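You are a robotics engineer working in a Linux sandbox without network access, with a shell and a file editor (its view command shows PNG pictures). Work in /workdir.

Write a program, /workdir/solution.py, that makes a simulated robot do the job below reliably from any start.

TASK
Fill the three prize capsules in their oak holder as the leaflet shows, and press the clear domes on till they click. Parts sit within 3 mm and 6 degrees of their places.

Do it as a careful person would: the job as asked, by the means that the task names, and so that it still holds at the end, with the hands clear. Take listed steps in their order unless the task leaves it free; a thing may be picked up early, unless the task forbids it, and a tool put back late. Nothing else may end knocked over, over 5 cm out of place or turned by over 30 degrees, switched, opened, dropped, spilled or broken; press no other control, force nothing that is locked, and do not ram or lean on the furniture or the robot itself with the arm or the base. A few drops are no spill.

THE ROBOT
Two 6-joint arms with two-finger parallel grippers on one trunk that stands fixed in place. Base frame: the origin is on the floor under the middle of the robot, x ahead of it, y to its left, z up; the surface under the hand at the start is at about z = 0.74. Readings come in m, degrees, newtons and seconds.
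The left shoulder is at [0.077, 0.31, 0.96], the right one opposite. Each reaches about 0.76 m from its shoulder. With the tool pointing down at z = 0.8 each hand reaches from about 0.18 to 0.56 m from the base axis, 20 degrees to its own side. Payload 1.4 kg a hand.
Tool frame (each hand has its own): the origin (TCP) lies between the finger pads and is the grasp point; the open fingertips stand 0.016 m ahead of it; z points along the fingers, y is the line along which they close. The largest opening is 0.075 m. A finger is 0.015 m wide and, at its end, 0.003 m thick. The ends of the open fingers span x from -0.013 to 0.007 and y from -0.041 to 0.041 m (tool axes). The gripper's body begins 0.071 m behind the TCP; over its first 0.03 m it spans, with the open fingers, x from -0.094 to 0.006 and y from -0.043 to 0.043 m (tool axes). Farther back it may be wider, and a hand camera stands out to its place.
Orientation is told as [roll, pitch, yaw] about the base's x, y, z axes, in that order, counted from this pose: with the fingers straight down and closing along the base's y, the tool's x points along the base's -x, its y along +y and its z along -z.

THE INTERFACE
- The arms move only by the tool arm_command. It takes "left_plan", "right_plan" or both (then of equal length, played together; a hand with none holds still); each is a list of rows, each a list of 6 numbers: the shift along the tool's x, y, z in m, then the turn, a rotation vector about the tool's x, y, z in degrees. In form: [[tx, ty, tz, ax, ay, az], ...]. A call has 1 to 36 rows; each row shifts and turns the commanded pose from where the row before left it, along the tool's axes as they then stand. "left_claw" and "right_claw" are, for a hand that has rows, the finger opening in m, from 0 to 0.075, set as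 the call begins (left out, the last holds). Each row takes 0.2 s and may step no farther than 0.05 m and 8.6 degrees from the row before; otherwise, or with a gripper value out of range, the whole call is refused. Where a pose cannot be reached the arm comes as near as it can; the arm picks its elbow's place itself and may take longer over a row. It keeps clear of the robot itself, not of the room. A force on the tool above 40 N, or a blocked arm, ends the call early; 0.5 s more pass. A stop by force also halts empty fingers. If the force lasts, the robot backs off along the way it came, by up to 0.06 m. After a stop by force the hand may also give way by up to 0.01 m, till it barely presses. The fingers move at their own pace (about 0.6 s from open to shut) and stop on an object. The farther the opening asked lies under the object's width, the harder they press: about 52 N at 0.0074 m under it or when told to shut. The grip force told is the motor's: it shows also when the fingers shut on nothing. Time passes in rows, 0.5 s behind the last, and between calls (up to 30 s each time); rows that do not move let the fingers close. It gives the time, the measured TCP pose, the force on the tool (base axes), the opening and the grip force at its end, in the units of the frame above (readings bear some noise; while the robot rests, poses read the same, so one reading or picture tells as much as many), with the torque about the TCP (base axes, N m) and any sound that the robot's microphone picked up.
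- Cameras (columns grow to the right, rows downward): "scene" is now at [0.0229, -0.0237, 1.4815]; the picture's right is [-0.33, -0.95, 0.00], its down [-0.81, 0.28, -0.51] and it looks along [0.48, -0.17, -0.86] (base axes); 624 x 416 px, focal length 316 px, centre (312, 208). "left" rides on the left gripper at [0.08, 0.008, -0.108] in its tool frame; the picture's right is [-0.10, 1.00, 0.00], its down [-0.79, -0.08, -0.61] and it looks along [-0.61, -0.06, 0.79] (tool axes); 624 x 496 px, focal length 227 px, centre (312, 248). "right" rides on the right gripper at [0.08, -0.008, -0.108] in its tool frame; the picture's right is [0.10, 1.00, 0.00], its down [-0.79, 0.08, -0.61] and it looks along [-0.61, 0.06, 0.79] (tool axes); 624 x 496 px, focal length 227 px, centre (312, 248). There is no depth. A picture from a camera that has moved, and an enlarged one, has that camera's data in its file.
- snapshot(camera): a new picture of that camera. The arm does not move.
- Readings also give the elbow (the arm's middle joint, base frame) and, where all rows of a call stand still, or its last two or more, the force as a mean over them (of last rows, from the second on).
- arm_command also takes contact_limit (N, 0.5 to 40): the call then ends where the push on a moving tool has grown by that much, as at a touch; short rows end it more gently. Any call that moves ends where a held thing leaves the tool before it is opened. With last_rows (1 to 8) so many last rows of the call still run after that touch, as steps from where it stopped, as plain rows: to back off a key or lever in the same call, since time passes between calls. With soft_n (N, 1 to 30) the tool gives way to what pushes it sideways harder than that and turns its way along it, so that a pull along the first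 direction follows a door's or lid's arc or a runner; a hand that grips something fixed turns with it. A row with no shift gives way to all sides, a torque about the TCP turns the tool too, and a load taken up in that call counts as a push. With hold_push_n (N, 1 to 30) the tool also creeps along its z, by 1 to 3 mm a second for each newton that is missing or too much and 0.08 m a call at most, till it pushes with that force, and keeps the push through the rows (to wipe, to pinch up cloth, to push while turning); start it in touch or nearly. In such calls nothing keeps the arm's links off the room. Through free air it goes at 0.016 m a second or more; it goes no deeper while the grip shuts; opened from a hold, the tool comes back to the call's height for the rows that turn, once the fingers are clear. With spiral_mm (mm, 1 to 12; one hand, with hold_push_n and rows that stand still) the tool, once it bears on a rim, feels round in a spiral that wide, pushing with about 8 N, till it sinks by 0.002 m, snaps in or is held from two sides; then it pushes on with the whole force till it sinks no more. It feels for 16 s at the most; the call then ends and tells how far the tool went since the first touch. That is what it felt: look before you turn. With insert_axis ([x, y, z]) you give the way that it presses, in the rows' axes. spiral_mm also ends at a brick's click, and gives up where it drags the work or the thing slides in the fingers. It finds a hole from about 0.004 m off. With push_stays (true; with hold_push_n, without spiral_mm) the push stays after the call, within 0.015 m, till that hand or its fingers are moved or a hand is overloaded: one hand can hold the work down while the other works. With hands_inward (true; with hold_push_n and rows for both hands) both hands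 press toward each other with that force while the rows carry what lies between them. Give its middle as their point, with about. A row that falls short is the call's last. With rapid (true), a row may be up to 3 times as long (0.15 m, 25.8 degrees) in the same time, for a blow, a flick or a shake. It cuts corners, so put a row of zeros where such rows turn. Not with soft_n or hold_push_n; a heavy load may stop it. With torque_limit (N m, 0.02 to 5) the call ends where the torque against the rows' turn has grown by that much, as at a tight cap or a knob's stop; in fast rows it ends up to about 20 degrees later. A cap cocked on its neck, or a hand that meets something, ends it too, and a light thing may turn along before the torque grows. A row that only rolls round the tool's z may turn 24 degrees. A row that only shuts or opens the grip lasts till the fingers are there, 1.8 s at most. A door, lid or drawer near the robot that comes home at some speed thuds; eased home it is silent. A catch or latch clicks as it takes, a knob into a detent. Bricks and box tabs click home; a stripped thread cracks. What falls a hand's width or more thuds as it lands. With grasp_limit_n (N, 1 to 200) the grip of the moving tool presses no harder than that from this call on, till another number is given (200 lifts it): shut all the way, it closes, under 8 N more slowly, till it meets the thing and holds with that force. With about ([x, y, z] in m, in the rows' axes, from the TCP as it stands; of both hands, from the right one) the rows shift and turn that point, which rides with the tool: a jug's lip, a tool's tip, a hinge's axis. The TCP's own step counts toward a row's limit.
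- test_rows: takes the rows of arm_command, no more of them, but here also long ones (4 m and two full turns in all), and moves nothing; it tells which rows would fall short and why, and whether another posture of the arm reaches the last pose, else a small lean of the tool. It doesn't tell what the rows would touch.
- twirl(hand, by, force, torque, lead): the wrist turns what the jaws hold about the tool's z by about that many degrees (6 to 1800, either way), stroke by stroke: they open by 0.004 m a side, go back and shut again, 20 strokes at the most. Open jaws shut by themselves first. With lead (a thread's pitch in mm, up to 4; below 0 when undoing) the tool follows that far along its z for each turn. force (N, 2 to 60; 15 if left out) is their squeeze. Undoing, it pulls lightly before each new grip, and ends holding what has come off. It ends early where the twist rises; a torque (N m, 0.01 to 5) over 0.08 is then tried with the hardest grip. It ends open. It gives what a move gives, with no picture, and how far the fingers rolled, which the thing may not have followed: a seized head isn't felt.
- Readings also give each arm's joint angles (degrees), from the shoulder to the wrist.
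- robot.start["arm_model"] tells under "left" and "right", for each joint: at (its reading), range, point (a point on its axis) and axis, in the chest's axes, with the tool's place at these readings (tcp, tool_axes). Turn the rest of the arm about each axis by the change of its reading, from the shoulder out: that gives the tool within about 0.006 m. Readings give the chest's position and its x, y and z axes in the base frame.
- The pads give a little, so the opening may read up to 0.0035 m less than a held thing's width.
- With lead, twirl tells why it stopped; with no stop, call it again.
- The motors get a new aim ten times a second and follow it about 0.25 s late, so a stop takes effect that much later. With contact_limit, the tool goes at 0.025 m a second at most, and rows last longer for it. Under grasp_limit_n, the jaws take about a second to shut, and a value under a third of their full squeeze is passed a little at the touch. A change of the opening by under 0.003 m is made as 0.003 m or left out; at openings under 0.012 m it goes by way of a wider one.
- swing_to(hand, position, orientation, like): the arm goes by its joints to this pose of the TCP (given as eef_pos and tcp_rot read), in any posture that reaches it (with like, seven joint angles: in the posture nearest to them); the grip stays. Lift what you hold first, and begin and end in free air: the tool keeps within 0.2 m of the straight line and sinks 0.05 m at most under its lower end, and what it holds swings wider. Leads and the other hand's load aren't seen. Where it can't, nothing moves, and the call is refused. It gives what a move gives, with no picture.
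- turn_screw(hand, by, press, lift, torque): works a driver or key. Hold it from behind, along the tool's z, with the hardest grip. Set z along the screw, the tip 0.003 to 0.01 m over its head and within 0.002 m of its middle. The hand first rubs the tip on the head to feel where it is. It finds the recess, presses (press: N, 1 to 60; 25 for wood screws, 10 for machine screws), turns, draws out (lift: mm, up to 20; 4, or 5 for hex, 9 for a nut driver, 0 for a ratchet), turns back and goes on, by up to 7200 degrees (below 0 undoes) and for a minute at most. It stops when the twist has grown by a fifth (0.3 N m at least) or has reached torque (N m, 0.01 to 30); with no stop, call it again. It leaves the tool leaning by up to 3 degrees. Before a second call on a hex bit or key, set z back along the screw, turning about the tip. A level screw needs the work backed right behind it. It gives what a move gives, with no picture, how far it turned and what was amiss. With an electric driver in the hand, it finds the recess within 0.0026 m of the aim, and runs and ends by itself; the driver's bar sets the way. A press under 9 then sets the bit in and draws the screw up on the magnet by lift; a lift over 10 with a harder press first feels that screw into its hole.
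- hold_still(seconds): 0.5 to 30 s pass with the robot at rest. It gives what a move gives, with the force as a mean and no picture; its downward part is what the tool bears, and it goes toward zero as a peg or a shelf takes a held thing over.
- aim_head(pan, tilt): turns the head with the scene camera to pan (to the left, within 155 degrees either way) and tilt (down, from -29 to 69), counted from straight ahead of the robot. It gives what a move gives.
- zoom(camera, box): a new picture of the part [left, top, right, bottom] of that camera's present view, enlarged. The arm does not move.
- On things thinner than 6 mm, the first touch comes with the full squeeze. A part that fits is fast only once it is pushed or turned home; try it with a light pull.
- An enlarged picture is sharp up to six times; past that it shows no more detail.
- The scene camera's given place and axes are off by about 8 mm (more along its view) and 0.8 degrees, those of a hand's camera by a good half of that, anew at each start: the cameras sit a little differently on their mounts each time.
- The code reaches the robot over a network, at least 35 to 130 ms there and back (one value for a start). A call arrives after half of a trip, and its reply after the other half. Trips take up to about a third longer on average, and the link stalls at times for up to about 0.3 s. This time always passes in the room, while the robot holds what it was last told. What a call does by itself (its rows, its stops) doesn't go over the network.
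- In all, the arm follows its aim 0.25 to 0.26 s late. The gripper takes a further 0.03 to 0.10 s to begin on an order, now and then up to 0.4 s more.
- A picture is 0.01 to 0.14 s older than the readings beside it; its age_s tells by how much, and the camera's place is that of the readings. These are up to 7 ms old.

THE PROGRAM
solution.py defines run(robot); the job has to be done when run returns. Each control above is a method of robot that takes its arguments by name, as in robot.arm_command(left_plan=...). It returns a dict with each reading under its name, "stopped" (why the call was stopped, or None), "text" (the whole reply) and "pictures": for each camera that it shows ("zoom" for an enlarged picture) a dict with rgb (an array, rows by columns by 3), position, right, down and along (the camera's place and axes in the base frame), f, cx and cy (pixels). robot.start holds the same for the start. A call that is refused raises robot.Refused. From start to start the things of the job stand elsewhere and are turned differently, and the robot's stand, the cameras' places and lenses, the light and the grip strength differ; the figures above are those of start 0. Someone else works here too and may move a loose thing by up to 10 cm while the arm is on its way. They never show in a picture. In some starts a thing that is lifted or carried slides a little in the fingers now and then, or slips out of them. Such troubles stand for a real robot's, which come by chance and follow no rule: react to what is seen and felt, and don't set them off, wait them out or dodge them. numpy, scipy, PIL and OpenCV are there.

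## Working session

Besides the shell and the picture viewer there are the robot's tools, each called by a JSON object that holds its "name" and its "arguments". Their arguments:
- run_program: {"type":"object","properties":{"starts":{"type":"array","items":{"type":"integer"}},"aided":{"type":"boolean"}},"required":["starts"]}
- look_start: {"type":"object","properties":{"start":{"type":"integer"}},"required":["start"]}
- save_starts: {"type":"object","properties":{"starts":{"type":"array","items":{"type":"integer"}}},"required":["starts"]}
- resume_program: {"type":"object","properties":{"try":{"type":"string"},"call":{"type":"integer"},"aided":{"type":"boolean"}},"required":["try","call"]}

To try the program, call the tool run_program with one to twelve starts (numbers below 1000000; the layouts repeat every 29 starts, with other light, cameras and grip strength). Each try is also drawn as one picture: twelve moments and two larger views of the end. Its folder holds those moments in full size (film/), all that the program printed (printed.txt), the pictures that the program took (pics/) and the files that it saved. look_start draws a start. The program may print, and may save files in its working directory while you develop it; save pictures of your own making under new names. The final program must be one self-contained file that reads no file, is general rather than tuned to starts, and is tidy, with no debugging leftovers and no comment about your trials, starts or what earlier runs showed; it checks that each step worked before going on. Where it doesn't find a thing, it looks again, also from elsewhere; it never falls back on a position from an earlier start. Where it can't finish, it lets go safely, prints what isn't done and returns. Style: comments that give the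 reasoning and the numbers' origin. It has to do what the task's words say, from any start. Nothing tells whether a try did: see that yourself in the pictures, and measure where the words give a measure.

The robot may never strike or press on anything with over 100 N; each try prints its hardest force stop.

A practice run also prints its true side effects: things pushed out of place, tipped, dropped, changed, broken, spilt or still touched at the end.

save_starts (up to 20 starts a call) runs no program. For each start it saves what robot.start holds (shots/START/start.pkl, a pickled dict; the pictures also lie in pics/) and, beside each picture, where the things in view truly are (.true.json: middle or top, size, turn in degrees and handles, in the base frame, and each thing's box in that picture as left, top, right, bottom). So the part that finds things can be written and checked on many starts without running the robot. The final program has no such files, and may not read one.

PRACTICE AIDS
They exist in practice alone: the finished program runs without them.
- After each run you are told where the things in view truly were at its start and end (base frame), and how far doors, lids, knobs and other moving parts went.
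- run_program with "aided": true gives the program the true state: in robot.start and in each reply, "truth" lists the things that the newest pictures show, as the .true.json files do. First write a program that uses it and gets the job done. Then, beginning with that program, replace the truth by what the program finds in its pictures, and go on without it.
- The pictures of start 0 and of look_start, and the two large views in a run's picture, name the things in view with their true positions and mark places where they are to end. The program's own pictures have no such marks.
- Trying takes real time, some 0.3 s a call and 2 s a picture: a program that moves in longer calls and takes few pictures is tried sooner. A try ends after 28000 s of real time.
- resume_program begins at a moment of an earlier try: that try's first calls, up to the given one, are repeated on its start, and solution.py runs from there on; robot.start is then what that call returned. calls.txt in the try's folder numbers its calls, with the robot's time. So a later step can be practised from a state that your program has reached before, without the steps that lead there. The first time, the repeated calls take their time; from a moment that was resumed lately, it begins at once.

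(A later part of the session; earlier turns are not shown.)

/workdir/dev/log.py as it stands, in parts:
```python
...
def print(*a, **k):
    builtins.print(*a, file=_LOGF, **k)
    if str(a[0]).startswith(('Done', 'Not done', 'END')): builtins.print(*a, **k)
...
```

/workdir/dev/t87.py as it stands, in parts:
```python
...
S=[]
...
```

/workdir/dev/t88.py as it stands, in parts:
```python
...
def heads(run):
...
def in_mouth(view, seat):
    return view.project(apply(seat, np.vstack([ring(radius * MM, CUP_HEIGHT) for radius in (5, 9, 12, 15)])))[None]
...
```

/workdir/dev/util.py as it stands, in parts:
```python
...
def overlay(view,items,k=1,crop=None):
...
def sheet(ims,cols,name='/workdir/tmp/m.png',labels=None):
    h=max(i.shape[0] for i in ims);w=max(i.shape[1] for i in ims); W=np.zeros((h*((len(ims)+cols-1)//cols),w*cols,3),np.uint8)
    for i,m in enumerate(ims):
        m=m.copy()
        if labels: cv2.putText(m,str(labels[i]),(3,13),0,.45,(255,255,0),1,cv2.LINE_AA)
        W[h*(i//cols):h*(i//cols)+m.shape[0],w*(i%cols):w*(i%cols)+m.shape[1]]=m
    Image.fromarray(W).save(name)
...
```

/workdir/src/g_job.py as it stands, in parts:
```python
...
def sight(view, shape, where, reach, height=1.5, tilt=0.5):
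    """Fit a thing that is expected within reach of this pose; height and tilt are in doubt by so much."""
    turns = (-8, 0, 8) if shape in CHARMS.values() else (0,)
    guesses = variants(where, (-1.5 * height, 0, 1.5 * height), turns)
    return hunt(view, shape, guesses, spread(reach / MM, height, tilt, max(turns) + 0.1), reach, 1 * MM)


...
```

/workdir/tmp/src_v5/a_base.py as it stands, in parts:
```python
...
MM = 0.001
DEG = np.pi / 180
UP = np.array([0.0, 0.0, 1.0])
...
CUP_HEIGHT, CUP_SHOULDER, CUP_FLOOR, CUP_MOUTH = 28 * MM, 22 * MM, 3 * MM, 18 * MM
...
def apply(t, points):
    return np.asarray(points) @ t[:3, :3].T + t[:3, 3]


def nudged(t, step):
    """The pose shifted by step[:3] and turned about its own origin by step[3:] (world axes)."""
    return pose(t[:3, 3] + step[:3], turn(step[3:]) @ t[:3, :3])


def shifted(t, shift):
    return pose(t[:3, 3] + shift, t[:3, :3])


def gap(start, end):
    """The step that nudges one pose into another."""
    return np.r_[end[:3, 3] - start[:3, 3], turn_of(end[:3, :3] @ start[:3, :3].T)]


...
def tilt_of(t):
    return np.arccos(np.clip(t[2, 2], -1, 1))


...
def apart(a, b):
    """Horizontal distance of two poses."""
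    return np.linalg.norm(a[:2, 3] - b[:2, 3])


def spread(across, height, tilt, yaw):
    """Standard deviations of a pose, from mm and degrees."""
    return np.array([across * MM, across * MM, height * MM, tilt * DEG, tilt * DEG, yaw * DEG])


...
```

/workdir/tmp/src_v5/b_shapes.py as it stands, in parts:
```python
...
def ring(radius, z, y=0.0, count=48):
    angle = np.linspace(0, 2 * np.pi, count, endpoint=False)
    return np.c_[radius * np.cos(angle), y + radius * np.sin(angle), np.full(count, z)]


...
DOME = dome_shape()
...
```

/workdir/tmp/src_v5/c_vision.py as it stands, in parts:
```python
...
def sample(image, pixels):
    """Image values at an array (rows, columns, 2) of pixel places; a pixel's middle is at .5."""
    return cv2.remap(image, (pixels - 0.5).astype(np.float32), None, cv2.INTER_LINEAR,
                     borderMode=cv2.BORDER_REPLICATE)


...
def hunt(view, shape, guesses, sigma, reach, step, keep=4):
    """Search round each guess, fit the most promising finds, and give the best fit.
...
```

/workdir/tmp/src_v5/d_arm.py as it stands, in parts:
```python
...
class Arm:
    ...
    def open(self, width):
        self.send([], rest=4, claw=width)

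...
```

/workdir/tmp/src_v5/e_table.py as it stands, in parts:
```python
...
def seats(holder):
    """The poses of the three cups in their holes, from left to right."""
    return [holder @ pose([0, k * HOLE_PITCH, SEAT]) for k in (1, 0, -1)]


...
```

```bash
cd /workdir && cat src/c_vision.py
```

```text
# ---------------------------------------------------------------- pictures

def given_camera(picture):
    axes = np.c_[picture["right"], picture["down"], picture["along"]]
    return pose(picture["position"], Rotation.from_matrix(axes).as_matrix())


def enlarged(robot, name, camera, focal, centre, points):
    """A picture of that camera which just holds the points, enlarged six times at the most."""
    local = apply(inverse(camera), points)
    pixels = np.clip(centre + focal * local[:, :2] / np.maximum(local[:, 2:], 5 * MM), 0, 2 * centre)
    low, high = pixels.min(0), pixels.max(0)
    half = centre * np.clip(((high - low) / 2 / centre).max(), 1 / 6, 1)
    middle = np.clip((low + high) / 2, half, 2 * centre - half)
    box = [float(value) for value in (*(middle - half), *(middle + half))]
    return robot.zoom(camera=name, box=box)["pictures"]["zoom"]


def around(shape, where, margin):
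    """Corners of a box that holds the thing with a margin."""
    low, high = shape.points.min(0) - margin, shape.points.max(0) + margin
    return apply(where, np.stack(np.meshgrid(*zip(low, high)), -1).reshape(-1, 3))


def white_balance(picture):
    """Gains that make the table, which fills most of the picture, grey."""
    table = np.median(picture["rgb"].reshape(-1, 3), 0)
    return table.mean() / table


def obstructed(eye, points, solids, margin):
    """Which lines from the eye to the points cut one of these convex solids, grown by the margin."""
    hidden = np.zeros(len(points), bool)
    for faces in solids:
        at_eye = faces[:, :3] @ eye + faces[:, 3] - margin
        nearing = at_eye - (points @ faces[:, :3].T + faces[:, 3] - margin)
        share = at_eye / np.where(nearing == 0, 1e-12, nearing)
        enters = np.where(nearing >= 0, share, 0).max(1)
        leaves = np.where(nearing < 0, share, 1).min(1)
        hidden |= np.maximum(enters, 0) < np.minimum(leaves, 1)
    return hidden


class View:
    """A picture with the best known pose of its camera; gains take out its colour cast."""

    def __init__(self, picture, camera, gains=(1, 1, 1)):
        self.rgb = picture["rgb"].astype(np.float32) * np.float32(gains)
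        self.focal, self.centre = picture["f"], np.array([picture["cx"], picture["cy"]])
        self.size = np.array(self.rgb.shape[1::-1])
        self.camera = camera
        smooth = cv2.GaussianBlur(self.rgb, (0, 0), 0.8)
        self.tone = np.sqrt(smooth + 8)  # the root lets edges in shadow count as well
        red, green, blue = cv2.split(smooth)
        a, b = red - (green + blue) / 2, (green - blue) * 0.866
        self.hue = np.degrees(np.arctan2(b, a))  # glare adds white, which leaves the hue alone
        self.chroma = np.hypot(a, b) / (smooth.max(2) + 20)
        self.grains, self.colours = {}, {}
        self.blockers, self.faces = [], []

    def behind(self, blockers):
        """The same view, knowing that these convex pieces hide what lies behind them."""
        view = copy.copy(self)
        view.blockers = [piece for piece in blockers if self.overlaps(piece)]
        view.faces = [faces_of(piece) for piece in view.blockers]
        return view

    def seen_from(self, frame):
        """The same view, told in the axes of that frame."""
        view = copy.copy(self)
        view.camera = inverse(frame) @ self.camera
        return view.behind([apply(inverse(frame), piece) for piece in self.blockers])

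    def overlaps(self, piece):
        pixels = self.project(piece)
        return np.all(pixels.max(0) > 0) and np.all(pixels.min(0) < self.size)

    def hides(self, points):
        """Which points' lines of sight pass through a blocker, or within 0.8 mm of it."""
        return obstructed(self.camera[:3, 3], points, self.faces, 0.8 * MM)

    def local(self, points):
        return (np.asarray(points) - self.camera[:3, 3]) @ self.camera[:3, :3]

    def project(self, points):
        local = self.local(points)
        return self.centre + self.focal * local[..., :2] / np.maximum(local[..., 2:], 5 * MM)

    def rays(self, pixels):
        flat = (np.asarray(pixels, float) - self.centre) / self.focal
        return np.concatenate([flat, np.ones_like(flat[..., :1])], -1) @ self.camera[:3, :3].T

    def on_level(self, pixels, z):
        rays, eye = self.rays(pixels), self.camera[:3, 3]
        return eye + rays * (z - eye[2]) / rays[..., 2:]

    def scale(self, point):
        """Pixels per metre at that point."""
        return self.focal / self.local(point)[2]

    def shows(self, pixels, margin=2):
        return np.all((pixels > margin) & (pixels < self.size - margin), -1)

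    def likeness(self, shape):
        """From 0 to 1 for each pixel: how well it has that thing's colour."""
        if shape.colour not in self.colours:
            hue, hue_range, chroma = shape.colour
            off = np.abs((self.hue - hue + 180) % 360 - 180) / hue_range
            strong = np.clip(self.chroma / chroma * 1.5 - 1, 0, 1)
            self.colours[shape.colour] = np.clip(2.5 - 2 * off, 0, 1) * strong
        return self.colours[shape.colour]

    def grain(self, width):
        """The way that edges run, as cosine and sine of twice their angle; faint ones count too."""
        width = round(width)
        if width not in self.grains:
            grey = cv2.GaussianBlur(self.tone.mean(2), (0, 0), 0.35 * width)
            down, right = np.gradient(grey)
            field = np.dstack([right ** 2 - down ** 2, 2 * right * down])
            self.grains[width] = field / (right ** 2 + down ** 2 + (0.12 / width) ** 2)[..., None]
        return self.grains[width]

    def uncovered(self, pieces):
        """1 where none of these convex pieces covers the picture, else 0."""
        mask = np.ones(self.rgb.shape[:2], np.float32)
        for piece in pieces:
            cv2.fillConvexPoly(mask, np.int32(hull_of(self.project(piece))), 0)
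        return mask


def sample(image, pixels):
    """Image values at an array (rows, columns, 2) of pixel places; a pixel's middle is at .5."""
    return cv2.remap(image, (pixels - 0.5).astype(np.float32), None, cv2.INTER_LINEAR,
                     borderMode=cv2.BORDER_REPLICATE)


def hull_order(pixels):
    return cv2.convexHull(pixels.astype(np.float32), returnPoints=False)[:, 0]


def hull_of(pixels):
    return pixels[hull_order(pixels)]


def outward(polygon):
    along = np.roll(polygon, -1, 0) - polygon
    length = np.linalg.norm(along, axis=1) + 1e-9
    return np.c_[along[:, 1], -along[:, 0]] / length[:, None], length


def outside(polygon, pixels):
    """How far pixels lie outside a convex polygon (below 0 inside)."""
    normals = outward(polygon)[0]
    return (pixels @ normals.T - (polygon * normals).sum(1)).max(-1)


def placed(shape, where):
    return [apply(where, piece) for piece in shape.pieces]


def edges_of(view, shape, where, count):
    """Points on the edges that the thing shows: own place, normal in the picture, and the
    number of the edge (first the pieces' outlines, then the creases)."""
    pixels = [view.project(piece) for piece in placed(shape, where)]
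    orders = [hull_order(p) for p in pixels]
    hulls = [p[order] for p, order in zip(pixels, orders)]
    loops = [piece[order] for piece, order in zip(shape.pieces, orders)] + list(shape.creases)
    spacing = max(min(outward(hull_of(np.vstack(hulls)))[1].sum(), view.size.sum()) / count, 1.0)
    eye = apply(inverse(where), view.camera[:3, 3])
    points, normals, numbers = [], [], []
    for i, loop in enumerate(loops):
        normal, length = outward(view.project(apply(where, loop)))
        middle = view.project(apply(where, loop.mean(0)))
        normal *= np.sign(((view.project(apply(where, loop)) - middle) * normal).sum())
        ends = np.cumsum(length)
        run = np.arange(spacing / 2, ends[-1], max(spacing, ends[-1] / (4 * count)))
        side = np.searchsorted(ends, run)
        share = 1 - (ends[side] - run) / length[side]
        at = loop[side] + share[:, None] * (np.roll(loop, -1, 0)[side] - loop[side])
        seen = view.project(apply(where, at))
        beyond = np.array([outside(hull, seen) for hull in hulls])
        if i < len(hulls):
            keep = (np.all(np.delete(beyond, i, 0) > 0.3, 0) | shape.clear) & (at[:, 2] > shape.cut)
        else:  # where a crease runs along the outline, it counts once
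            keep = (beyond.min(0) < -1.5) & ~obstructed(eye, at, shape.solids, -0.05 * MM)
        points.append(at[keep])
        normals.append(normal[side][keep])
        numbers.append(np.full(keep.sum(), i))
    return np.vstack(points), np.vstack(normals), np.concatenate(numbers)


def visible_edges(view, shape, where, count=240):
    """The same for the edges that nothing else hides, with their share of all."""
    points, normals, numbers = edges_of(view, shape, where, count)
    world = apply(where, points)
    keep = view.shows(view.project(world)) & ~view.hides(world)
    return points[keep], normals[keep], numbers[keep], keep.sum() / max(len(keep), 1)


def slopes(image, pixels, normals, reach):
    """The image's slope along each normal: (offsets, slopes by point, offset and channel)."""
    step = 0.5 if reach < 6 else 1.0
    offsets = np.arange(-np.ceil(reach) - 2 * step, np.ceil(reach) + 2.1 * step, step)
    values = sample(image, pixels[:, None] + normals[:, None] * offsets[None, :, None])
    values = values.reshape(len(pixels), len(offsets), -1)
    return offsets[1:-1], (values[:, 2:] - values[:, :-2]) / (2 * step)


def peaks(offsets, strength, reach):
    """The nearest strong peak of each row, to a fraction of a pixel: (offset, strength)."""
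    middle = strength[:, 1:-1]
    is_peak = (middle >= strength[:, :-2]) & (middle >= strength[:, 2:])
    merit = is_peak * np.sqrt(np.maximum(middle, 0)) * np.exp(-0.5 * (offsets[1:-1] / reach) ** 2)
    rows, best = np.arange(len(strength)), merit.argmax(1) + 1
    before, top, after = (strength[rows, best + k] for k in (-1, 0, 1))
    fine = np.clip((before - after) / np.minimum(2 * (before - 2 * top + after), -1e-9), -0.5, 0.5)
    return offsets[best] + fine * (offsets[1] - offsets[0]), top * (merit.max(1) > 0)


# Where a thing was found. support is the share of its visible edges that the picture has too,
# visible the share of its edges in sight, information the inverse of the pose's covariance.
Fit = namedtuple("Fit", "where support visible information")


def fit(view, shape, guess, sigma, reach, start=None):
    """Move a thing's model till its edges lie on the picture's.

    guess and sigma are what is known beforehand; edges are sought up to reach (m) away.
    While the reach is long the outline is sought by its colour, so other edges don't lure it.
    """
    where = guess if start is None else start
    scale = view.scale(where[:3, 3])
    last = max(2.0, 0.5 * MM * scale)
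    reach = max(reach * scale, last)
    reaches = np.r_[np.geomspace(reach, last, 2 + int(3 * np.log(reach / last))), last, last]
    for reach in reaches:
        points, normals, numbers, visible = visible_edges(view, shape, where)
        if len(points) < 15:
            return Fit(where, 0.0, visible, np.zeros((6, 6)))
        pixels = view.project(apply(where, points))
        offsets, slope = slopes(view.tone, pixels, normals, reach)
        if shape.signs:  # white shows best in blue, even over the yellow of oak
            contrast = -1.7 * slope[..., 2] * np.take(shape.signs, numbers)[:, None]
        else:
            contrast = np.linalg.norm(slope, axis=2)
        if shape.colour and reach > 2 * last:
            outline = numbers < len(shape.pieces)
            contrast[outline] = -2 * slopes(view.likeness(shape), pixels, normals, reach)[1][outline, :, 0]
        offset, strength = peaks(offsets, contrast, reach)
        found = strength > 0.12
        targets = pixels + normals * offset[:, None]
        for _ in range(4):
            world = apply(where, points)
            local = view.local(world)
            miss = ((targets - view.project(world)) * normals).sum(1)
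            pull = np.c_[normals, -(normals * local[:, :2]).sum(1) / local[:, 2]]
            pull = (pull * view.focal / local[:, 2:]) @ view.camera[:3, :3].T
            jacobian = np.c_[pull, np.cross(world - where[:3, 3], pull)]
            # Neighbouring points err alike, so each is trusted only to half the reach.
            weight = found / (1 + (miss / (0.3 * reach)) ** 2) ** 2 / (0.5 * reach) ** 2
            information = jacobian.T @ (jacobian * weight[:, None])
            step = np.linalg.solve(information + np.diag(sigma ** -2.0),
                                   jacobian.T @ (weight * miss) + gap(where, guess) / sigma ** 2)
            where = nudged(where, step)
    # The outline and each crease count alike: long edges may lie on a shadow's, small holes won't.
    groups = np.maximum(numbers - len(shape.pieces) + 1, 0)
    weights = 1 / np.maximum(np.bincount(groups), 30)[groups]
    return Fit(where, np.average(found & (np.abs(miss) < 0.45 * last), weights=weights), visible, information)


def level_grid(reach, step):
    ticks = np.arange(-reach, reach + step / 2, step)
    return np.stack(np.meshgrid(ticks, ticks, [0.0]), -1).reshape(-1, 3)


def search(view, shape, guess, reach, step):
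    """Try the thing at every point of a level grid round the guess; gives the best (score, pose).

    The score, up to 1, is for edges that run the right way and, where the thing has a colour,
    for that colour just inside its outline and not outside.
    """
    shifts = level_grid(reach, step)
    points, normals, numbers = edges_of(view, shape, guess, 48)
    if not len(points):  # it would be a mere speck
        return 0.0, guess
    pixels = view.project(apply(guess, points) + shifts[:, None])
    slack = max(1.5, step * view.scale(guess[:3, 3]))
    depth = view.local(guess[:3, 3])[2]
    in_front = [piece for piece in view.blockers if view.local(piece)[:, 2].min() < depth]
    known = view.shows(pixels) * sample(view.uncovered(in_front), pixels)
    doubled = np.c_[normals[:, 0] ** 2 - normals[:, 1] ** 2, 2 * normals[:, 0] * normals[:, 1]]
    merit = (sample(view.grain(slack), pixels) * doubled).sum(-1)
    if shape.colour:
        inner, outer = (sample(view.likeness(shape), pixels + k * slack * normals) for k in (-1.5, 1.5))
        merit = np.where(numbers < len(shape.pieces), 0.3 * merit + 0.7 * (inner - outer), merit)
    scores = (merit * known).sum(1) / np.maximum(known.sum(1), 0.4 * len(points) + 1)
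    return scores.max(), shifted(guess, shifts[scores.argmax()])


def hunt(view, shape, guesses, sigma, reach, step, keep=4):
    """Search round each guess, fit the most promising finds, and give the best fit.

    A fit may stick on a neighbouring edge, so the best is begun again from all sides, mostly
    along what the picture fixes least, till that no longer helps.
    """
    finds = sorted((search(view, shape, guess, reach, step) for guess in guesses), key=lambda f: -f[0])
    fits = [(fit(view, shape, where, sigma, 1.5 * step), where) for _, where in finds[:keep]]
    best, guess = max(fits, key=lambda pair: pair[0].support)
    draws = np.random.default_rng(0)
    for _ in range(4):
        firmness = best.information / np.trace(best.information[:3, :3] + 1e-9) / (0.6 * step) ** 2
        root = np.linalg.cholesky(np.linalg.inv(firmness + np.diag(sigma ** -2.0)))
        starts = [nudged(best.where, root @ draw * sign) for draw in draws.normal(size=(2, 6)) for sign in (1, -1)]
        other = max((fit(view, shape, guess, sigma, 2 * step, start) for start in starts), key=lambda f: f.support)
        if other.support < best.support + 0.02:
            break
        best = other
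    return best


def variants(where, rises=(0,), yaws=(0,)):
    """The pose raised by each rise (mm) and turned by each yaw (degrees)."""
    return [nudged(where, np.r_[UP * rise * MM, UP * yaw * DEG]) for rise in rises for yaw in yaws]


def loop_signs(view, charm, poses):
    """For each of these poses of a charm, what its loop's place says for it (below 0: against).

    The loop is a shiny ring of 1.75 mm radius. From afar it is a glint just outside the outline,
    from near by a ridge that runs all the way round. What is out of sight counts neither way.
    """
    scale = view.scale(poses[0][:3, 3])
    grey = cv2.GaussianBlur(view.tone.mean(2), (0, 0), 0.1 * MM * scale)
    glint = np.abs(grey - cv2.medianBlur(np.uint8(grey * 15), 2 * int(MM * scale) + 1) / np.float32(15))
    margin = np.ones((2 * int(0.5 * MM * scale + 1) + 1,) * 2)
    shifts = level_grid(1 * MM, 0.25 * MM)[:, None]
    signs = []
    for where in poses:
        rings = [apply(where, charm.loop + shifts + ring(r * MM, 0, count=32)) for r in (0.9, 1.75, 2.6)]
        pixels, free = view.project(rings[1]), view.uncovered(placed(charm, where))
        in_sight = ~view.hides(rings[1].reshape(-1, 3)).reshape(pixels.shape[:2])
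        inner, on, outer = (sample(view.tone, view.project(points)) for points in rings)
        ridge = np.sqrt(np.clip(((on - inner) * (on - outer)).sum(-1), 0, 1))
        as_ring = np.mean((ridge - 0.12) * sample(free, pixels) * in_sight, 1).max()
        as_glint = np.mean((sample(glint, pixels) - 0.15) * sample(cv2.erode(free, margin), pixels) * in_sight)
        signs.append(as_glint + 0.6 * as_ring)
    return np.array(signs)


def charm_in(view, charm, cup, yaws):
    """The pose of the charm on the floor of this cup (a Thing), at one of these yaws (degrees).

    In there its sides are too dark for edges, so its lit top is matched as an area, in the
    picture redrawn as if seen from straight above. The loop decides between like ways round.
    """
    cell, half, reach = 0.15 * MM, 130, 40  # the last two in cells
    ticks = np.arange(-half, half + 1) * cell
    plane = np.dstack([*np.meshgrid(ticks, ticks), np.full((len(ticks),) * 2, CUP_FLOOR + 11.2 * MM)])
    pixels = view.project(apply(cup.where, plane))
    at_rim = view.on_level(pixels, cup.where[2, 3] + CUP_HEIGHT) - cup.where[:3, 3]
    in_sight = np.hypot(at_rim[..., 0], at_rim[..., 1]) < CUP_MOUTH - 1 * MM
    own, other = (np.cos((shape.colour[0] - np.array([0, 120, 240])) * DEG) for shape in (charm, cup.shape))
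    tint = sample(view.rgb, pixels) @ (own - other)  # above 0 for the charm's colour, below for the cup's
    share = np.clip((tint / max(np.percentile(tint[in_sight], 90), 1) - 0.1) / 0.8, 0, 1) * in_sight
    votes, scores, poses = np.float32(2 * share - in_sight), [], []
    for yaw in np.multiply(yaws, DEG):
        face = np.zeros((2 * (half - reach) + 1,) * 2, np.uint8)
        for sector in charm.face:
            corners = sector @ turn(UP * yaw)[:2, :2].T / cell + half - reach
            cv2.fillConvexPoly(face, np.int32(hull_of(corners) * 16), 1, shift=4)
        match = cv2.matchTemplate(votes, cv2.GaussianBlur(np.float32(face), (0, 0), 2), cv2.TM_CCORR)
        _, score, _, place = cv2.minMaxLoc(match)
        scores.append(score / max(share.sum(), 1))
        poses.append(cup.where @ upright([*(np.array(place) - reach) * cell, CUP_FLOOR], yaw))
    scores = np.array(scores)
    best = np.flatnonzero(scores >= maximum_filter1d(scores, 61, mode="wrap"))
    ways = [(scores[k], way) for k in best for way in ways_round(charm, poses[k])]
    signs = loop_signs(view.behind(rim_pieces(cup.where)), charm, [way for _, way in ways])
    return ways[np.argmax([score for score, _ in ways] + 0.5 * signs)][1]


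def ways_round(charm, where):
    """The poses in which a charm has the same outline as in this one."""
    return variants(where, yaws=np.arange(charm.folds) * 360 / charm.folds)
```

```bash
cd /workdir && cat dev/t88.py dev/ex22.py dev/util.py dev/show.py; sed -n 255,295p src/g_job.py
```

```text
exec(open('/workdir/dev/util.py').read())
import re
def heads(run):
    L=load_log(run); room=pickle.load(open(f'/workdir/runs/{run}/room.pkl','rb')); holder=room[0]
    e=[e for e in L if e['camera'][2,3]>1.2][-1]
    files=sorted(glob.glob(f'/workdir/runs/{run}/pics/*_zoom.json'),key=lambda f:int(f.split('/')[-1].split('_')[0]))
    out=[]
    for f in files:
        m=json.load(open(f))
        if m['position'][2]>1.2 and m['f']>1100:
            m['rgb']=np.array(Image.open(f[:-4]+'png').convert('RGB')); v=View(m,e['camera'],e['gains'])
            k=np.argmin([np.linalg.norm(v.project(s[:3,3]+UP*.014)-v.size/2) for s in seats(holder)])
            if np.linalg.norm(v.project(seats(holder)[k][:3,3]+UP*.014)-v.size/2)<25: out.append((int(f.split('/')[-1].split('_')[0]),k,v))
    return holder,out
def in_mouth(view, seat):
    return view.project(apply(seat, np.vstack([ring(radius * MM, CUP_HEIGHT) for radius in (5, 9, 12, 15)])))[None]
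if __name__=='__main__':
  for run in sys.argv[1:]:
    holder,H=heads(run); S=seats(holder); last={}
    for n,k,v in H:
        cov=np.median(sample(v.chroma,in_mouth(v,S[k])))<.33
        if not cov: last[k]=v; continue
        out=''
        charm=CHARMS[LEAFLET[k][1]]; cup=CUPS[LEAFLET[k][0]]
        for vv in ([last.pop(k)] if k in last else [])+[v]:
            w=charm_in(vv,charm,Thing(cup,S[k]),range(-25,26)); out+=' | %s %.0f'%(gap(S[k],w)[:2]/MM,np.degrees(wrap((yaw_of(w)-yaw_of(S[k]))*charm.folds)/charm.folds))
        d=shifted(S[k],UP*CUP_SHOULDER); f=sight(v,DOME,d,20*MM,height=0.2)
        print(run[-3:],n,charm.name,'dome %.2f'%f.support,gap(d,f.where)[:3]/MM,out)

_line_up = Job.line_up
OFF = {}
def line_up(j, shape, plan, hold, rise):
    hold, goal = _line_up(j, shape, plan, hold, rise)
    key = round(plan.goal[1, 3], 2)
    if shape is DOME and key not in OFF:
        OFF[key] = np.array([[3, 0, 0], [0, 4, 0], [-4.5, -4.5, 0]][len(OFF) % 3]) * MM
        print('FORCED OFF', OFF[key] / MM); goal = shifted(goal, OFF[key])
    return hold, goal
Job.line_up = line_up
import sys,glob,pickle,json,time
from PIL import Image
for _f in sorted(glob.glob('/workdir/src/[a-z]_*.py')): exec(compile(open(_f).read(),_f,'exec'))
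np.set_printoptions(linewidth=200,suppress=True,precision=2)
def overlay(view,items,k=1,crop=None):
    im=cv2.resize(np.clip(255*(view.rgb/255)**.75,0,255).astype(np.uint8),None,fx=k,fy=k,interpolation=cv2.INTER_CUBIC)
    for it in items:
        shape,where=it[:2]; pts=visible_edges(view.behind(it[2]) if len(it)>2 and len(it[2]) else view,shape,where,count=70)[0]
        P=apply(where,pts)
        if hasattr(shape,'loop'): P=np.vstack([P,apply(where,shape.loop+ring(2*MM,0,0,8))])
        for u in view.project(P): cv2.circle(im,(int((u[0]*k-.5)*16),int((u[1]*k-.5)*16)),14,(0,255,255) if len(it)<4 else it[3],-1,cv2.LINE_AA,4)
    if crop is not None:
        c=view.project(crop[0])*k; im=cv2.getRectSubPix(im,(crop[1],crop[1]),(float(c[0]),float(c[1])))
    return im
def sheet(ims,cols,name='/workdir/tmp/m.png',labels=None):
    h=max(i.shape[0] for i in ims);w=max(i.shape[1] for i in ims); W=np.zeros((h*((len(ims)+cols-1)//cols),w*cols,3),np.uint8)
    for i,m in enumerate(ims):
        m=m.copy()
        if labels: cv2.putText(m,str(labels[i]),(3,13),0,.45,(255,255,0),1,cv2.LINE_AA)
        W[h*(i//cols):h*(i//cols)+m.shape[0],w*(i%cols):w*(i%cols)+m.shape[1]]=m
    Image.fromarray(W).save(name)
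def grey_gains(rgb):
    m=np.median(rgb.reshape(-1,3),0); return m.mean()/m
from scipy.spatial import cKDTree
U=np.array([MM]*3+[DEG]*3)
def refine(build,x,sx,obs,rounds=5,reach=2.5,verbose=True):
    """obs: list of [view,pose,blockers,prior pose,sigma]; joint shape fit, poses marginalised"""
    x=np.array(x,float);x0=x.copy();sx=np.array(sx,float)
    for it in range(rounds):
        sh=build(x); Hs=np.diag(sx**-2.);g=(x0-x)/sx**2; sup=[];rms=[]
        alts=[build(x+.05*np.eye(len(x))[i]*np.minimum(sx,1)) for i in range(len(x))]
        for o in obs:
            v,w,bl,pr,sg=o; v=v.behind(bl); f=fit(v,sh,pr,sg,.0008,start=w); o[1]=w=f.where; sup.append(f.support)
            pts,n,_,_=visible_edges(v,sh,w); W=apply(w,pts); u=v.project(W); rc=max(reach,.0005*v.scale(w[:3,3]))
            off,sl=slopes(v.tone,u,n,rc); m,stv=peaks(off,np.linalg.norm(sl,axis=2),rc)
            wt=(stv>.12)/(1+(m/(.3*rc))**2)**2/(.5*rc)**2; rms.append(np.sqrt((wt*m*m).sum()/wt.sum()))
            Jp=np.array([((v.project(apply(nudged(w,1e-5*e),pts))-u)*n).sum(1)/1e-5 for e in np.eye(6)]).T
            def dist(s2):
                p2,n2,_=edges_of(v,s2,w,900); u2=v.project(apply(w,p2)); d,i=cKDTree(np.c_[u2,3*n2]).query(np.c_[u,3*n]); return np.clip(((u2[i]-u)*n2[i]).sum(1),-1.5,1.5)*(d<2)
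            d0=dist(sh); Jx=np.array([(dist(a)-d0)/(.05*min(sx[i],1)) for i,a in enumerate(alts)]).T
            A=Jp.T@(Jp*wt[:,None])+np.diag(sg**-2.); B=Jp.T@(Jx*wt[:,None]); b=Jp.T@(wt*m)+gap(w,pr)/sg**2
            Hs+=Jx.T@(Jx*wt[:,None])-B.T@np.linalg.solve(A,B); g+=Jx.T@(wt*m)-B.T@np.linalg.solve(A,b)
        x=x+np.linalg.solve(Hs,g)
        if verbose: print(it,x,'sup',np.mean(sup).round(3),'rms',np.mean(rms).round(3))
    print('sd',np.sqrt(np.diag(np.linalg.inv(Hs))), 'sups',np.round(sup,2))
    return x

def plot(series,title='',w=300,h=220):
    im=np.full((h,w,3),255,np.uint8); X=np.concatenate([s[0] for s in series]);Y=np.concatenate([s[1] for s in series])
    x0,x1,y0,y1=X.min(),X.max()+1e-9,Y.min(),Y.max()+1e-9
    cols=[(0,0,200),(200,0,0),(0,140,0),(0,0,0),(200,120,0)]
    for s,c in zip(series,cols):
        P=np.c_[10+(np.array(s[0])-x0)/(x1-x0)*(w-20),h-20-(np.array(s[1])-y0)/(y1-y0)*(h-45)]
        if len(s)<3: cv2.polylines(im,[np.int32(P*16)],False,c,1,cv2.LINE_AA,4)
        for p in P: cv2.circle(im,(int(p[0]),int(p[1])),2,c,-1)
    cv2.putText(im,f'{title}',(3,12),0,.4,(0,0,0),1,cv2.LINE_AA); cv2.putText(im,f'x {x0:.2f}..{x1:.2f} y {y0:.2f}..{y1:.2f}',(3,h-4),0,.4,(0,0,0),1,cv2.LINE_AA)
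    return im

def load_log(run):
    return pickle.load(open(f'/workdir/runs/{run}/log.pkl','rb'))
def entry(e):
    pic=dict(e['pic']); pic['rgb']=cv2.imdecode(pic['rgb'],1)
    v=View(pic,e['camera'],e['gains']).behind(e['blockers'])
    up={u.name:u for u in UPTURNED.values()}; up['tube']=TUBE
    return v,(up[e['shape']] if e['shape'] in up else eval(e['shape']) if e['shape']!='fingertips' else None),Fit(*e['fit'])
# usage: show.py run idx... [-c cols] [-k scale] [-r (raw too)]
exec(open('/workdir/dev/util.py').read())
a=sys.argv[1:]; opt=lambda f,d:(type(d)(a.pop(a.index(f)+1)),a.remove(f))[0] if f in a else d
cols=opt('-c',3);k=opt('-k',0.8);raw=opt('-r',0); crop=opt('-p',0)
ims=[];lab=[];cache={}
for x in a:
    if '_' in x: run=x; L=load_log(run); continue
    e=L[int(x)]; v,sh,f=entry(e); cr=(f.where[:3,3]+UP*sh.height/2,crop) if crop else None
    if raw: ims.append(overlay(v,[],k,cr)); lab.append('')
    ims.append(overlay(v,[(sh,f.where)],k,cr)); lab.append(f"{run[:3]} {x} {e['who'].split('/')[-2:]} {f.support:.2f}")
sheet(ims,cols,labels=lab)
                return True
        return False

    def tip_over(self, thing, room):
        """Pushed, a part on its side only slides; it tips when its foot's upper edge is pressed and drawn."""
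        shape, where = thing
        way = where[:3, 2] * [-1, -1, 0] / np.linalg.norm(where[:2, 2])  # from its top toward its foot
        points = apply(where, shape.points)
        edge = points[(points @ (UP + 0.8 * way)).argmax()]
        arm, tool = easiest_pose(self.arms, room, edge + (3 * UP - 2 * way) * MM, TIP, (24, 28, 32), 0)
        self.park(but=arm)
        travel(arm, self.room, shifted(tool, UP * HOVER), 0)
        lower(arm, tool, 14 * MM, 1 * MM)
        arm.rub(way * 1.2 * shape.radius)

    def hand_over(self, upturned, plan):
        """One wrist can't turn a part over at the table, so the other hand takes it by its other end."""
        giver, taker, shape = plan.arm, self.arms[plan.arm is self.arms[0]], upturned.upright
        where, hold = meeting_poses(giver, FLIP @ plan.hold, taker, shape)
        giver.sweep(where @ FLIP @ plan.hold, pace=25 * MM)
        taker.sweep(where @ shifted(hold, UP * 2 * HOVER), claw=plan.opening)
        taker.line(where @ shifted(hold, UP * HOVER))
        view = taker.look(around(shape, where, 25 * MM)).seen_from(where)
        found = sight(view, shape, np.eye(4), 20 * MM, height=6, tilt=2)  # both arms are far from where they were calibrated
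        steps = [where @ level(found.where) @ shifted(hold, UP * rise * MM) for rise in (30, 20, 10, 0)]
        if found.support > 0.4 and all(taker.settle(tool, 2 * MM, 2 * MM) for tool in steps):
            taker.close(GRIPS[shape].force)
        empty, end = (giver, -1) if taker.holding else (taker, 1)
        empty.open(plan.opening)
        empty.line(shifted(empty.tool, where[:3, 2] * end * 2 * HOVER))
        empty.park()
        if not taker.holding:
            raise Trouble("the %s hand doesn't get hold of the %s" % (taker.side, shape.name))
        self.put_back(shape, plan._replace(arm=taker, hold=hold))

    def relay(self, thing, goal):
        """The plan that takes the thing to a free spot, and the dearer of the two legs' costs."""
        others = self.room.without(thing.where)
        spot = free_spot(self.arms, others)
        first = best_plan(self.arms, self.room, thing, spot)
        second = best_plan(self.arms, others, Thing(thing.shape, first.goal), goal)
```

```bash
cd /workdir && export OMP_NUM_THREADS=1 OPENBLAS_NUM_THREADS=1 && ls runs | tail -8 && cat > dev/t89.py <<'E'
exec(open('/workdir/dev/t88.py').read().split("if __name__")[0])
ims=[];lab=[]
for run in sys.argv[1:]:
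    holder,H=heads(run); S=seats(holder); n0=0
    for n,k,v in H:
        cov=np.median(sample(v.chroma,in_mouth(v,S[k])))<.33
        if not cov: continue
        d=shifted(S[k],UP*CUP_SHOULDER); f=sight(v,DOME,d,20*MM,height=0.2)
        print(run,n,k,'%.2f'%f.support,gap(d,f.where)[:3]/MM)
        if apart(d,f.where)>2*MM or f.support<.7:
            ims.append(overlay(v,[],.5)); ims.append(overlay(v,[(DOME,f.where)],.5)); lab+=['%s %d'%(run[-3:],n),'%.2f'%f.support]
sheet(ims[:24],4,labels=lab)
E
python3 dev/t89.py 066_start111 066_start104 066_start113
```

```text
062_start1
063_start3
064_start113
065_start111
065_start113
066_start104
066_start111
066_start113
066_start111 604 0 0.77 [ 7.03  1.47 -0.3 ]
066_start111 607 0 0.77 [6.69 1.35 0.3 ]
066_start111 675 0 0.77 [-0.48  0.73  0.35]
066_start111 678 0 0.80 [-0.45  0.7   0.36]
066_start111 706 0 0.75 [-0.82 -0.11  0.36]
066_start111 709 0 0.76 [-0.85 -0.11  0.36]
066_start111 758 1 0.52 [-7.51 -3.42 -0.29]
066_start111 761 1 0.52 [-7.57 -3.42 -0.29]
066_start111 771 1 0.50 [-7.59 -3.43 -0.29]
066_start111 774 1 0.52 [-7.53 -3.42 -0.29]
066_start111 785 1 0.52 [-7.51 -3.42 -0.29]
066_start111 788 1 0.51 [-7.58 -3.43 -0.29]
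066_start111 798 1 0.52 [-7.56 -3.43 -0.29]
066_start111 801 1 0.52 [-7.55 -3.44 -0.29]
066_start111 811 1 0.52 [-7.6  -3.44 -0.29]
066_start111 814 1 0.52 [-7.58 -3.41 -0.3 ]
066_start111 825 1 0.53 [-7.6  -3.45 -0.29]
066_start111 828 1 0.50 [-9.38 -3.22 -0.29]
066_start111 838 1 0.52 [-7.6  -3.42 -0.29]
066_start111 841 1 0.51 [-7.63 -3.44 -0.29]
066_start111 851 1 0.52 [-7.6  -3.42 -0.29]
066_start111 854 1 0.54 [-7.51 -3.37 -0.3 ]
066_start111 865 1 0.52 [-7.56 -3.41 -0.3 ]
066_start111 868 1 0.51 [-7.61 -3.41 -0.29]
066_start111 878 1 0.53 [-7.53 -3.41 -0.29]
066_start111 881 1 0.51 [-7.61 -3.45 -0.3 ]
066_start111 891 1 0.52 [-7.57 -3.41 -0.29]
066_start111 894 1 0.52 [-7.59 -3.46 -0.29]
066_start111 905 1 0.51 [-7.56 -3.39 -0.3 ]
066_start111 908 1 0.54 [-7.48 -3.39 -0.29]
066_start111 918 1 0.53 [-7.58 -3.43 -0.3 ]
066_start111 921 1 0.52 [-7.56 -3.4  -0.3 ]
066_start111 931 1 0.52 [-7.59 -3.45 -0.29]
066_start111 934 1 0.51 [-7.61 -3.43 -0.29]
066_start104 498 0 0.65 [ 0.98 -0.37  0.32]
066_start104 501 0 0.66 [ 1.36 -0.32 -0.28]
066_start104 624 0 0.62 [ 0.48 -1.33  0.32]
066_start104 627 0 0.64 [ 0.65 -1.29  0.02]
066_start104 657 0 0.67 [ 0.36 -0.69  0.32]
066_start104 660 0 0.66 [ 0.49 -0.68  0.02]
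066_start104 705 1 0.56 [ 0.97  3.52 -0.31]
066_start104 708 1 0.56 [ 0.98  3.5  -0.31]
066_start104 744 1 0.62 [-0.13  0.21  0.34]
066_start104 747 1 0.65 [-0.13  0.13  0.34]
066_start104 794 2 0.57 [-9.15 -9.47 -0.3 ]
066_start104 797 2 0.57 [-8.32 -7.55 -0.3 ]
066_start104 866 2 0.67 [-0.16 -0.36  0.37]
066_start104 869 2 0.66 [-0.07 -0.41  0.37]
066_start104 898 2 0.67 [-1.07  0.26  0.35]
066_start104 901 2 0.66 [-1.1   0.25  0.34]
066_start113 589 0 0.74 [ 0.26 -0.84  0.33]
066_start113 592 0 0.75 [ 0.46 -0.81  0.03]
066_start113 617 0 0.72 [ 0.2  -0.47  0.03]
066_start113 620 0 0.75 [ 0.14 -0.45  0.04]
066_start113 666 1 0.74 [ 0.25 -1.01  0.36]
066_start113 669 1 0.73 [ 0.26 -1.02  0.36]
066_start113 912 1 0.70 [0.13 0.13 0.36]
066_start113 915 1 0.71 [0.11 0.13 0.36]
066_start113 944 1 0.75 [-0.38  0.32  0.37]
066_start113 947 1 0.74 [-0.39  0.3   0.37]
066_start113 989 2 0.62 [-12.23  -0.9    0.01]
066_start113 992 2 0.62 [-12.42  -0.94   0.31]
066_start113 1075 2 0.77 [0.04 1.36 0.36]
066_start113 1078 2 0.74 [0.26 1.13 0.06]
066_start113 1112 2 0.76 [-0.34  0.93  0.02]
066_start113 1115 2 0.74 [-0.43  1.09  0.32]
```

View /workdir/tmp/m.png

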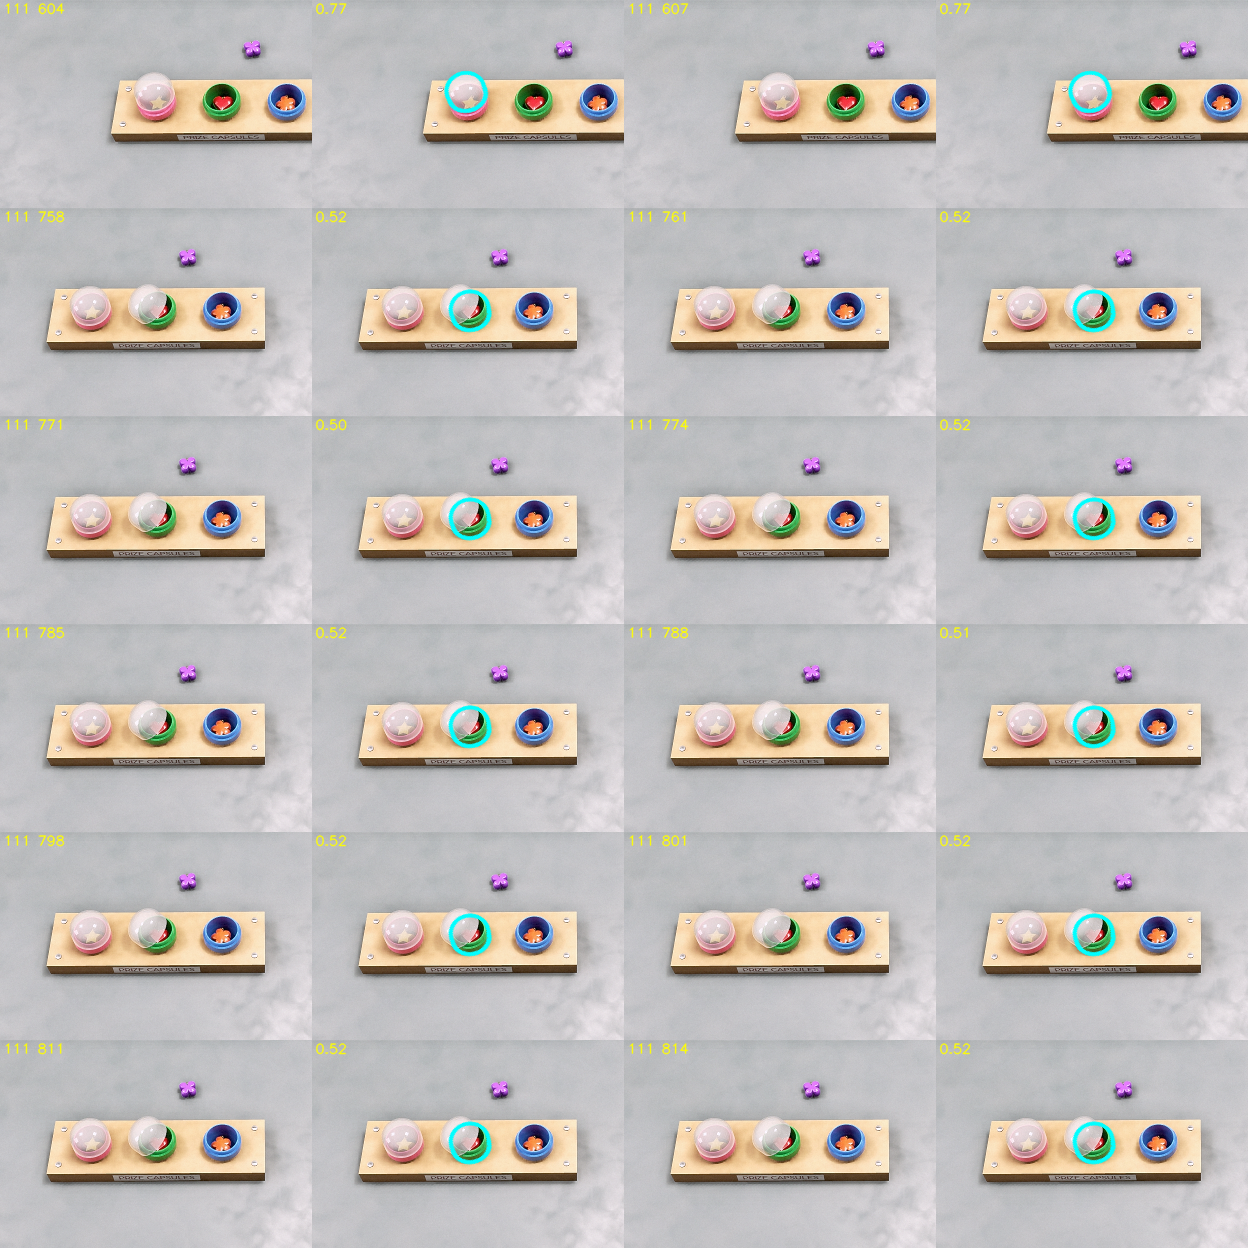

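```bash
cd /workdir && export OMP_NUM_THREADS=1 OPENBLAS_NUM_THREADS=1 && cat > dev/t90.py <<'E'
exec(open('/workdir/dev/t88.py').read().split("if __name__")[0])
def dome_on(view, goal, shape):
    guesses=[goal]
    for tilt,way in product((12,24,38),ring(1,0,count=12)):
        guesses.append(nudged(goal,np.r_[(way*0.1+UP*0.17)*tilt*MM,np.cross(UP,way)*tilt*DEG]))
    return hunt(view,shape,guesses,spread(3,1.0,4,0.1),4*MM,1*MM,keep=8)
ims=[];lab=[]
for run in sys.argv[1:]:
    holder,H=heads(run); S=seats(holder); n0=0;cnt=0
    for n,k,v in H:
        cov=np.median(sample(v.chroma,in_mouth(v,S[k])))<.33
        if not cov or n-n0<5 or (run.endswith('066_start111') and n>780): continue
        n0=n
        d=shifted(S[k],UP*CUP_SHOULDER); out='';fs=[]
        for sh in (DOME,DOME.lifted):
            t=time.time();f=dome_on(v,d,sh); fs.append(f)
            out+=' | %.2f %s tilt %.0f ball %s %.1fs'%(f.support,gap(d,f.where)[:3]/MM,tilt_of(f.where)/DEG,(apply(f.where,UP*11.8*MM)-d[:3,3])[:2]/MM,time.time()-t)
        print(run,n,k,out)
        if max(tilt_of(f.where) for f in fs)>8*DEG:
            c=(d[:3,3]+UP*.01,180)
            ims+=[overlay(v,[],1.5,c),overlay(v,[(DOME,fs[0].where)],1.5,c),overlay(v,[(DOME.lifted,fs[1].where)],1.5,c)]; lab+=['%s %d'%(run[-3:],n),'%.2f'%fs[0].support,'%.2f'%fs[1].support]
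sheet(ims[:36],6,labels=lab)
E
python3 dev/t90.py 066_start111 066_start104 066_start113; cat runs/066_start111/printed.txt | tail -20
```

```text
066_start111 604 0  | 0.83 [4.15 0.12 3.01] tilt 6 ball [5.14 0.76] 0.1s | 0.71 [3.46 0.34 3.52] tilt 7 ball [4.94 0.54] 0.2s
066_start111 675 0  | 0.76 [-1.58  0.88  3.08] tilt 5 ball [-1.94 -0.15] 0.1s | 0.74 [-0.02  0.83  0.86] tilt 3 ball [-0.68  0.62] 0.1s
066_start111 706 0  | 0.79 [-2.03 -0.1   2.89] tilt 4 ball [-2.44 -0.74] 0.1s | 0.73 [-1.28 -0.03  2.21] tilt 5 ball [-2.12 -0.48] 0.1s
066_start111 758 1  | 0.67 [-2.33  3.56  6.62] tilt 36 ball [-1.74 10.44] 0.1s | 0.47 [0.21 1.89 2.24] tilt 12 ball [-0.34  4.19] 0.1s
066_start111 771 1  | 0.71 [-2.37  3.55  6.62] tilt 36 ball [-1.73 10.43] 0.2s | 0.49 [0.21 1.91 2.34] tilt 11 ball [-0.27  4.19] 0.1s
066_start104 498 0  | 0.71 [-0.3  -0.94  2.98] tilt 5 ball [-0.97 -0.27] 0.1s | 0.58 [ 1.55 -0.18  0.44] tilt 3 ball [ 0.85 -0.08] 0.1s
066_start104 624 0  | 0.69 [-0.26 -1.66  2.81] tilt 5 ball [-1.25 -1.36] 0.1s | 0.65 [ 1.08 -1.04  0.58] tilt 3 ball [ 0.38 -1.18] 0.1s
066_start104 657 0  | 0.71 [-0.49 -1.14  2.38] tilt 5 ball [-1.4  -0.51] 0.1s | 0.63 [ 1.13 -0.19  0.14] tilt 5 ball [ 0.15 -0.36] 0.1s
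066_start104 705 1  | 0.70 [-2.09  2.08  2.59] tilt 10 ball [-0.86  3.76] 0.1s | 0.73 [-0.65  2.51  3.83] tilt 8 ball [-1.32  4.1 ] 0.1s
066_start104 744 1  | 0.71 [-0.94 -0.3   3.37] tilt 5 ball [-2.02  0.03] 0.1s | 0.45 [ 0.05 -0.11  2.49] tilt 8 ball [-1.5   0.07] 0.1s
066_start104 794 2  | 0.57 [-8.45  1.    6.3 ] tilt 35 ball [-15.27   0.66] 0.1s | 0.47 [-7.02 -3.42  4.64] tilt 30 ball [-11.26  -7.4 ] 0.2s
066_start104 866 2  | 0.65 [-0.74  0.05  2.52] tilt 6 ball [-1.8  -0.39] 0.1s | 0.77 [-1.09 -0.45  2.29] tilt 3 ball [-1.6  -0.11] 0.1s
066_start104 898 2  | 0.75 [-2.13  0.55  3.33] tilt 4 ball [-3.    0.42] 0.1s | 0.61 [-1.01  0.23  2.13] tilt 6 ball [-2.21  0.47] 0.1s
066_start113 589 0  | 0.82 [-0.53 -1.2   2.87] tilt 5 ball [-1.52 -0.76] 0.1s | 0.73 [ 0.98 -0.61  0.34] tilt 3 ball [ 0.29 -0.69] 0.1s
066_start113 617 0  | 0.78 [-0.78  0.11  2.65] tilt 6 ball [-1.82 -0.73] 0.1s | 0.57 [ 1.   -0.15  0.13] tilt 5 ball [-0.06 -0.24] 0.1s
066_start113 666 1  | 0.83 [-0.18 -1.79  2.49] tilt 8 ball [-1.28 -0.53] 0.1s | 0.68 [ 0.97 -0.75  0.45] tilt 4 ball [ 0.11 -0.87] 0.1s
066_start113 912 1  | 0.79 [-0.25 -0.74  2.4 ] tilt 9 ball [-1.37  0.72] 0.1s | 0.64 [-0.17  0.49  2.13] tilt 5 ball [-1.19  0.25] 0.1s
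066_start113 944 1  | 0.86 [-0.82  0.43  1.95] tilt 3 ball [-1.35  0.2 ] 0.1s | 0.53 [0.92 0.78 4.32] tilt 24 ball [-3.77 -0.02] 0.2s
066_start113 989 2  | 0.71 [-10.6   -0.2    7.25] tilt 37 ball [-17.74  -0.2 ] 0.2s | 0.51 [-5.77  1.41  3.89] tilt 23 ball [-9.92  3.32] 0.1s
066_start113 1075 2  | 0.78 [-1.15  1.49  0.34] tilt 5 ball [-0.14  1.25] 0.1s | 0.80 [0.69 0.9  0.47] tilt 4 ball [-0.11  1.33] 0.1s
066_start113 1112 2  | 0.77 [0.07 1.55 4.28] tilt 19 ball [-3.71  1.18] 0.1s | 0.61 [-0.54  0.77  2.11] tilt 7 ball [-1.79  1.25] 0.1s
Not done: a dome clicked on the green cup, and what comes after it.
END calls 884 t 1584.2 cpu 149
```

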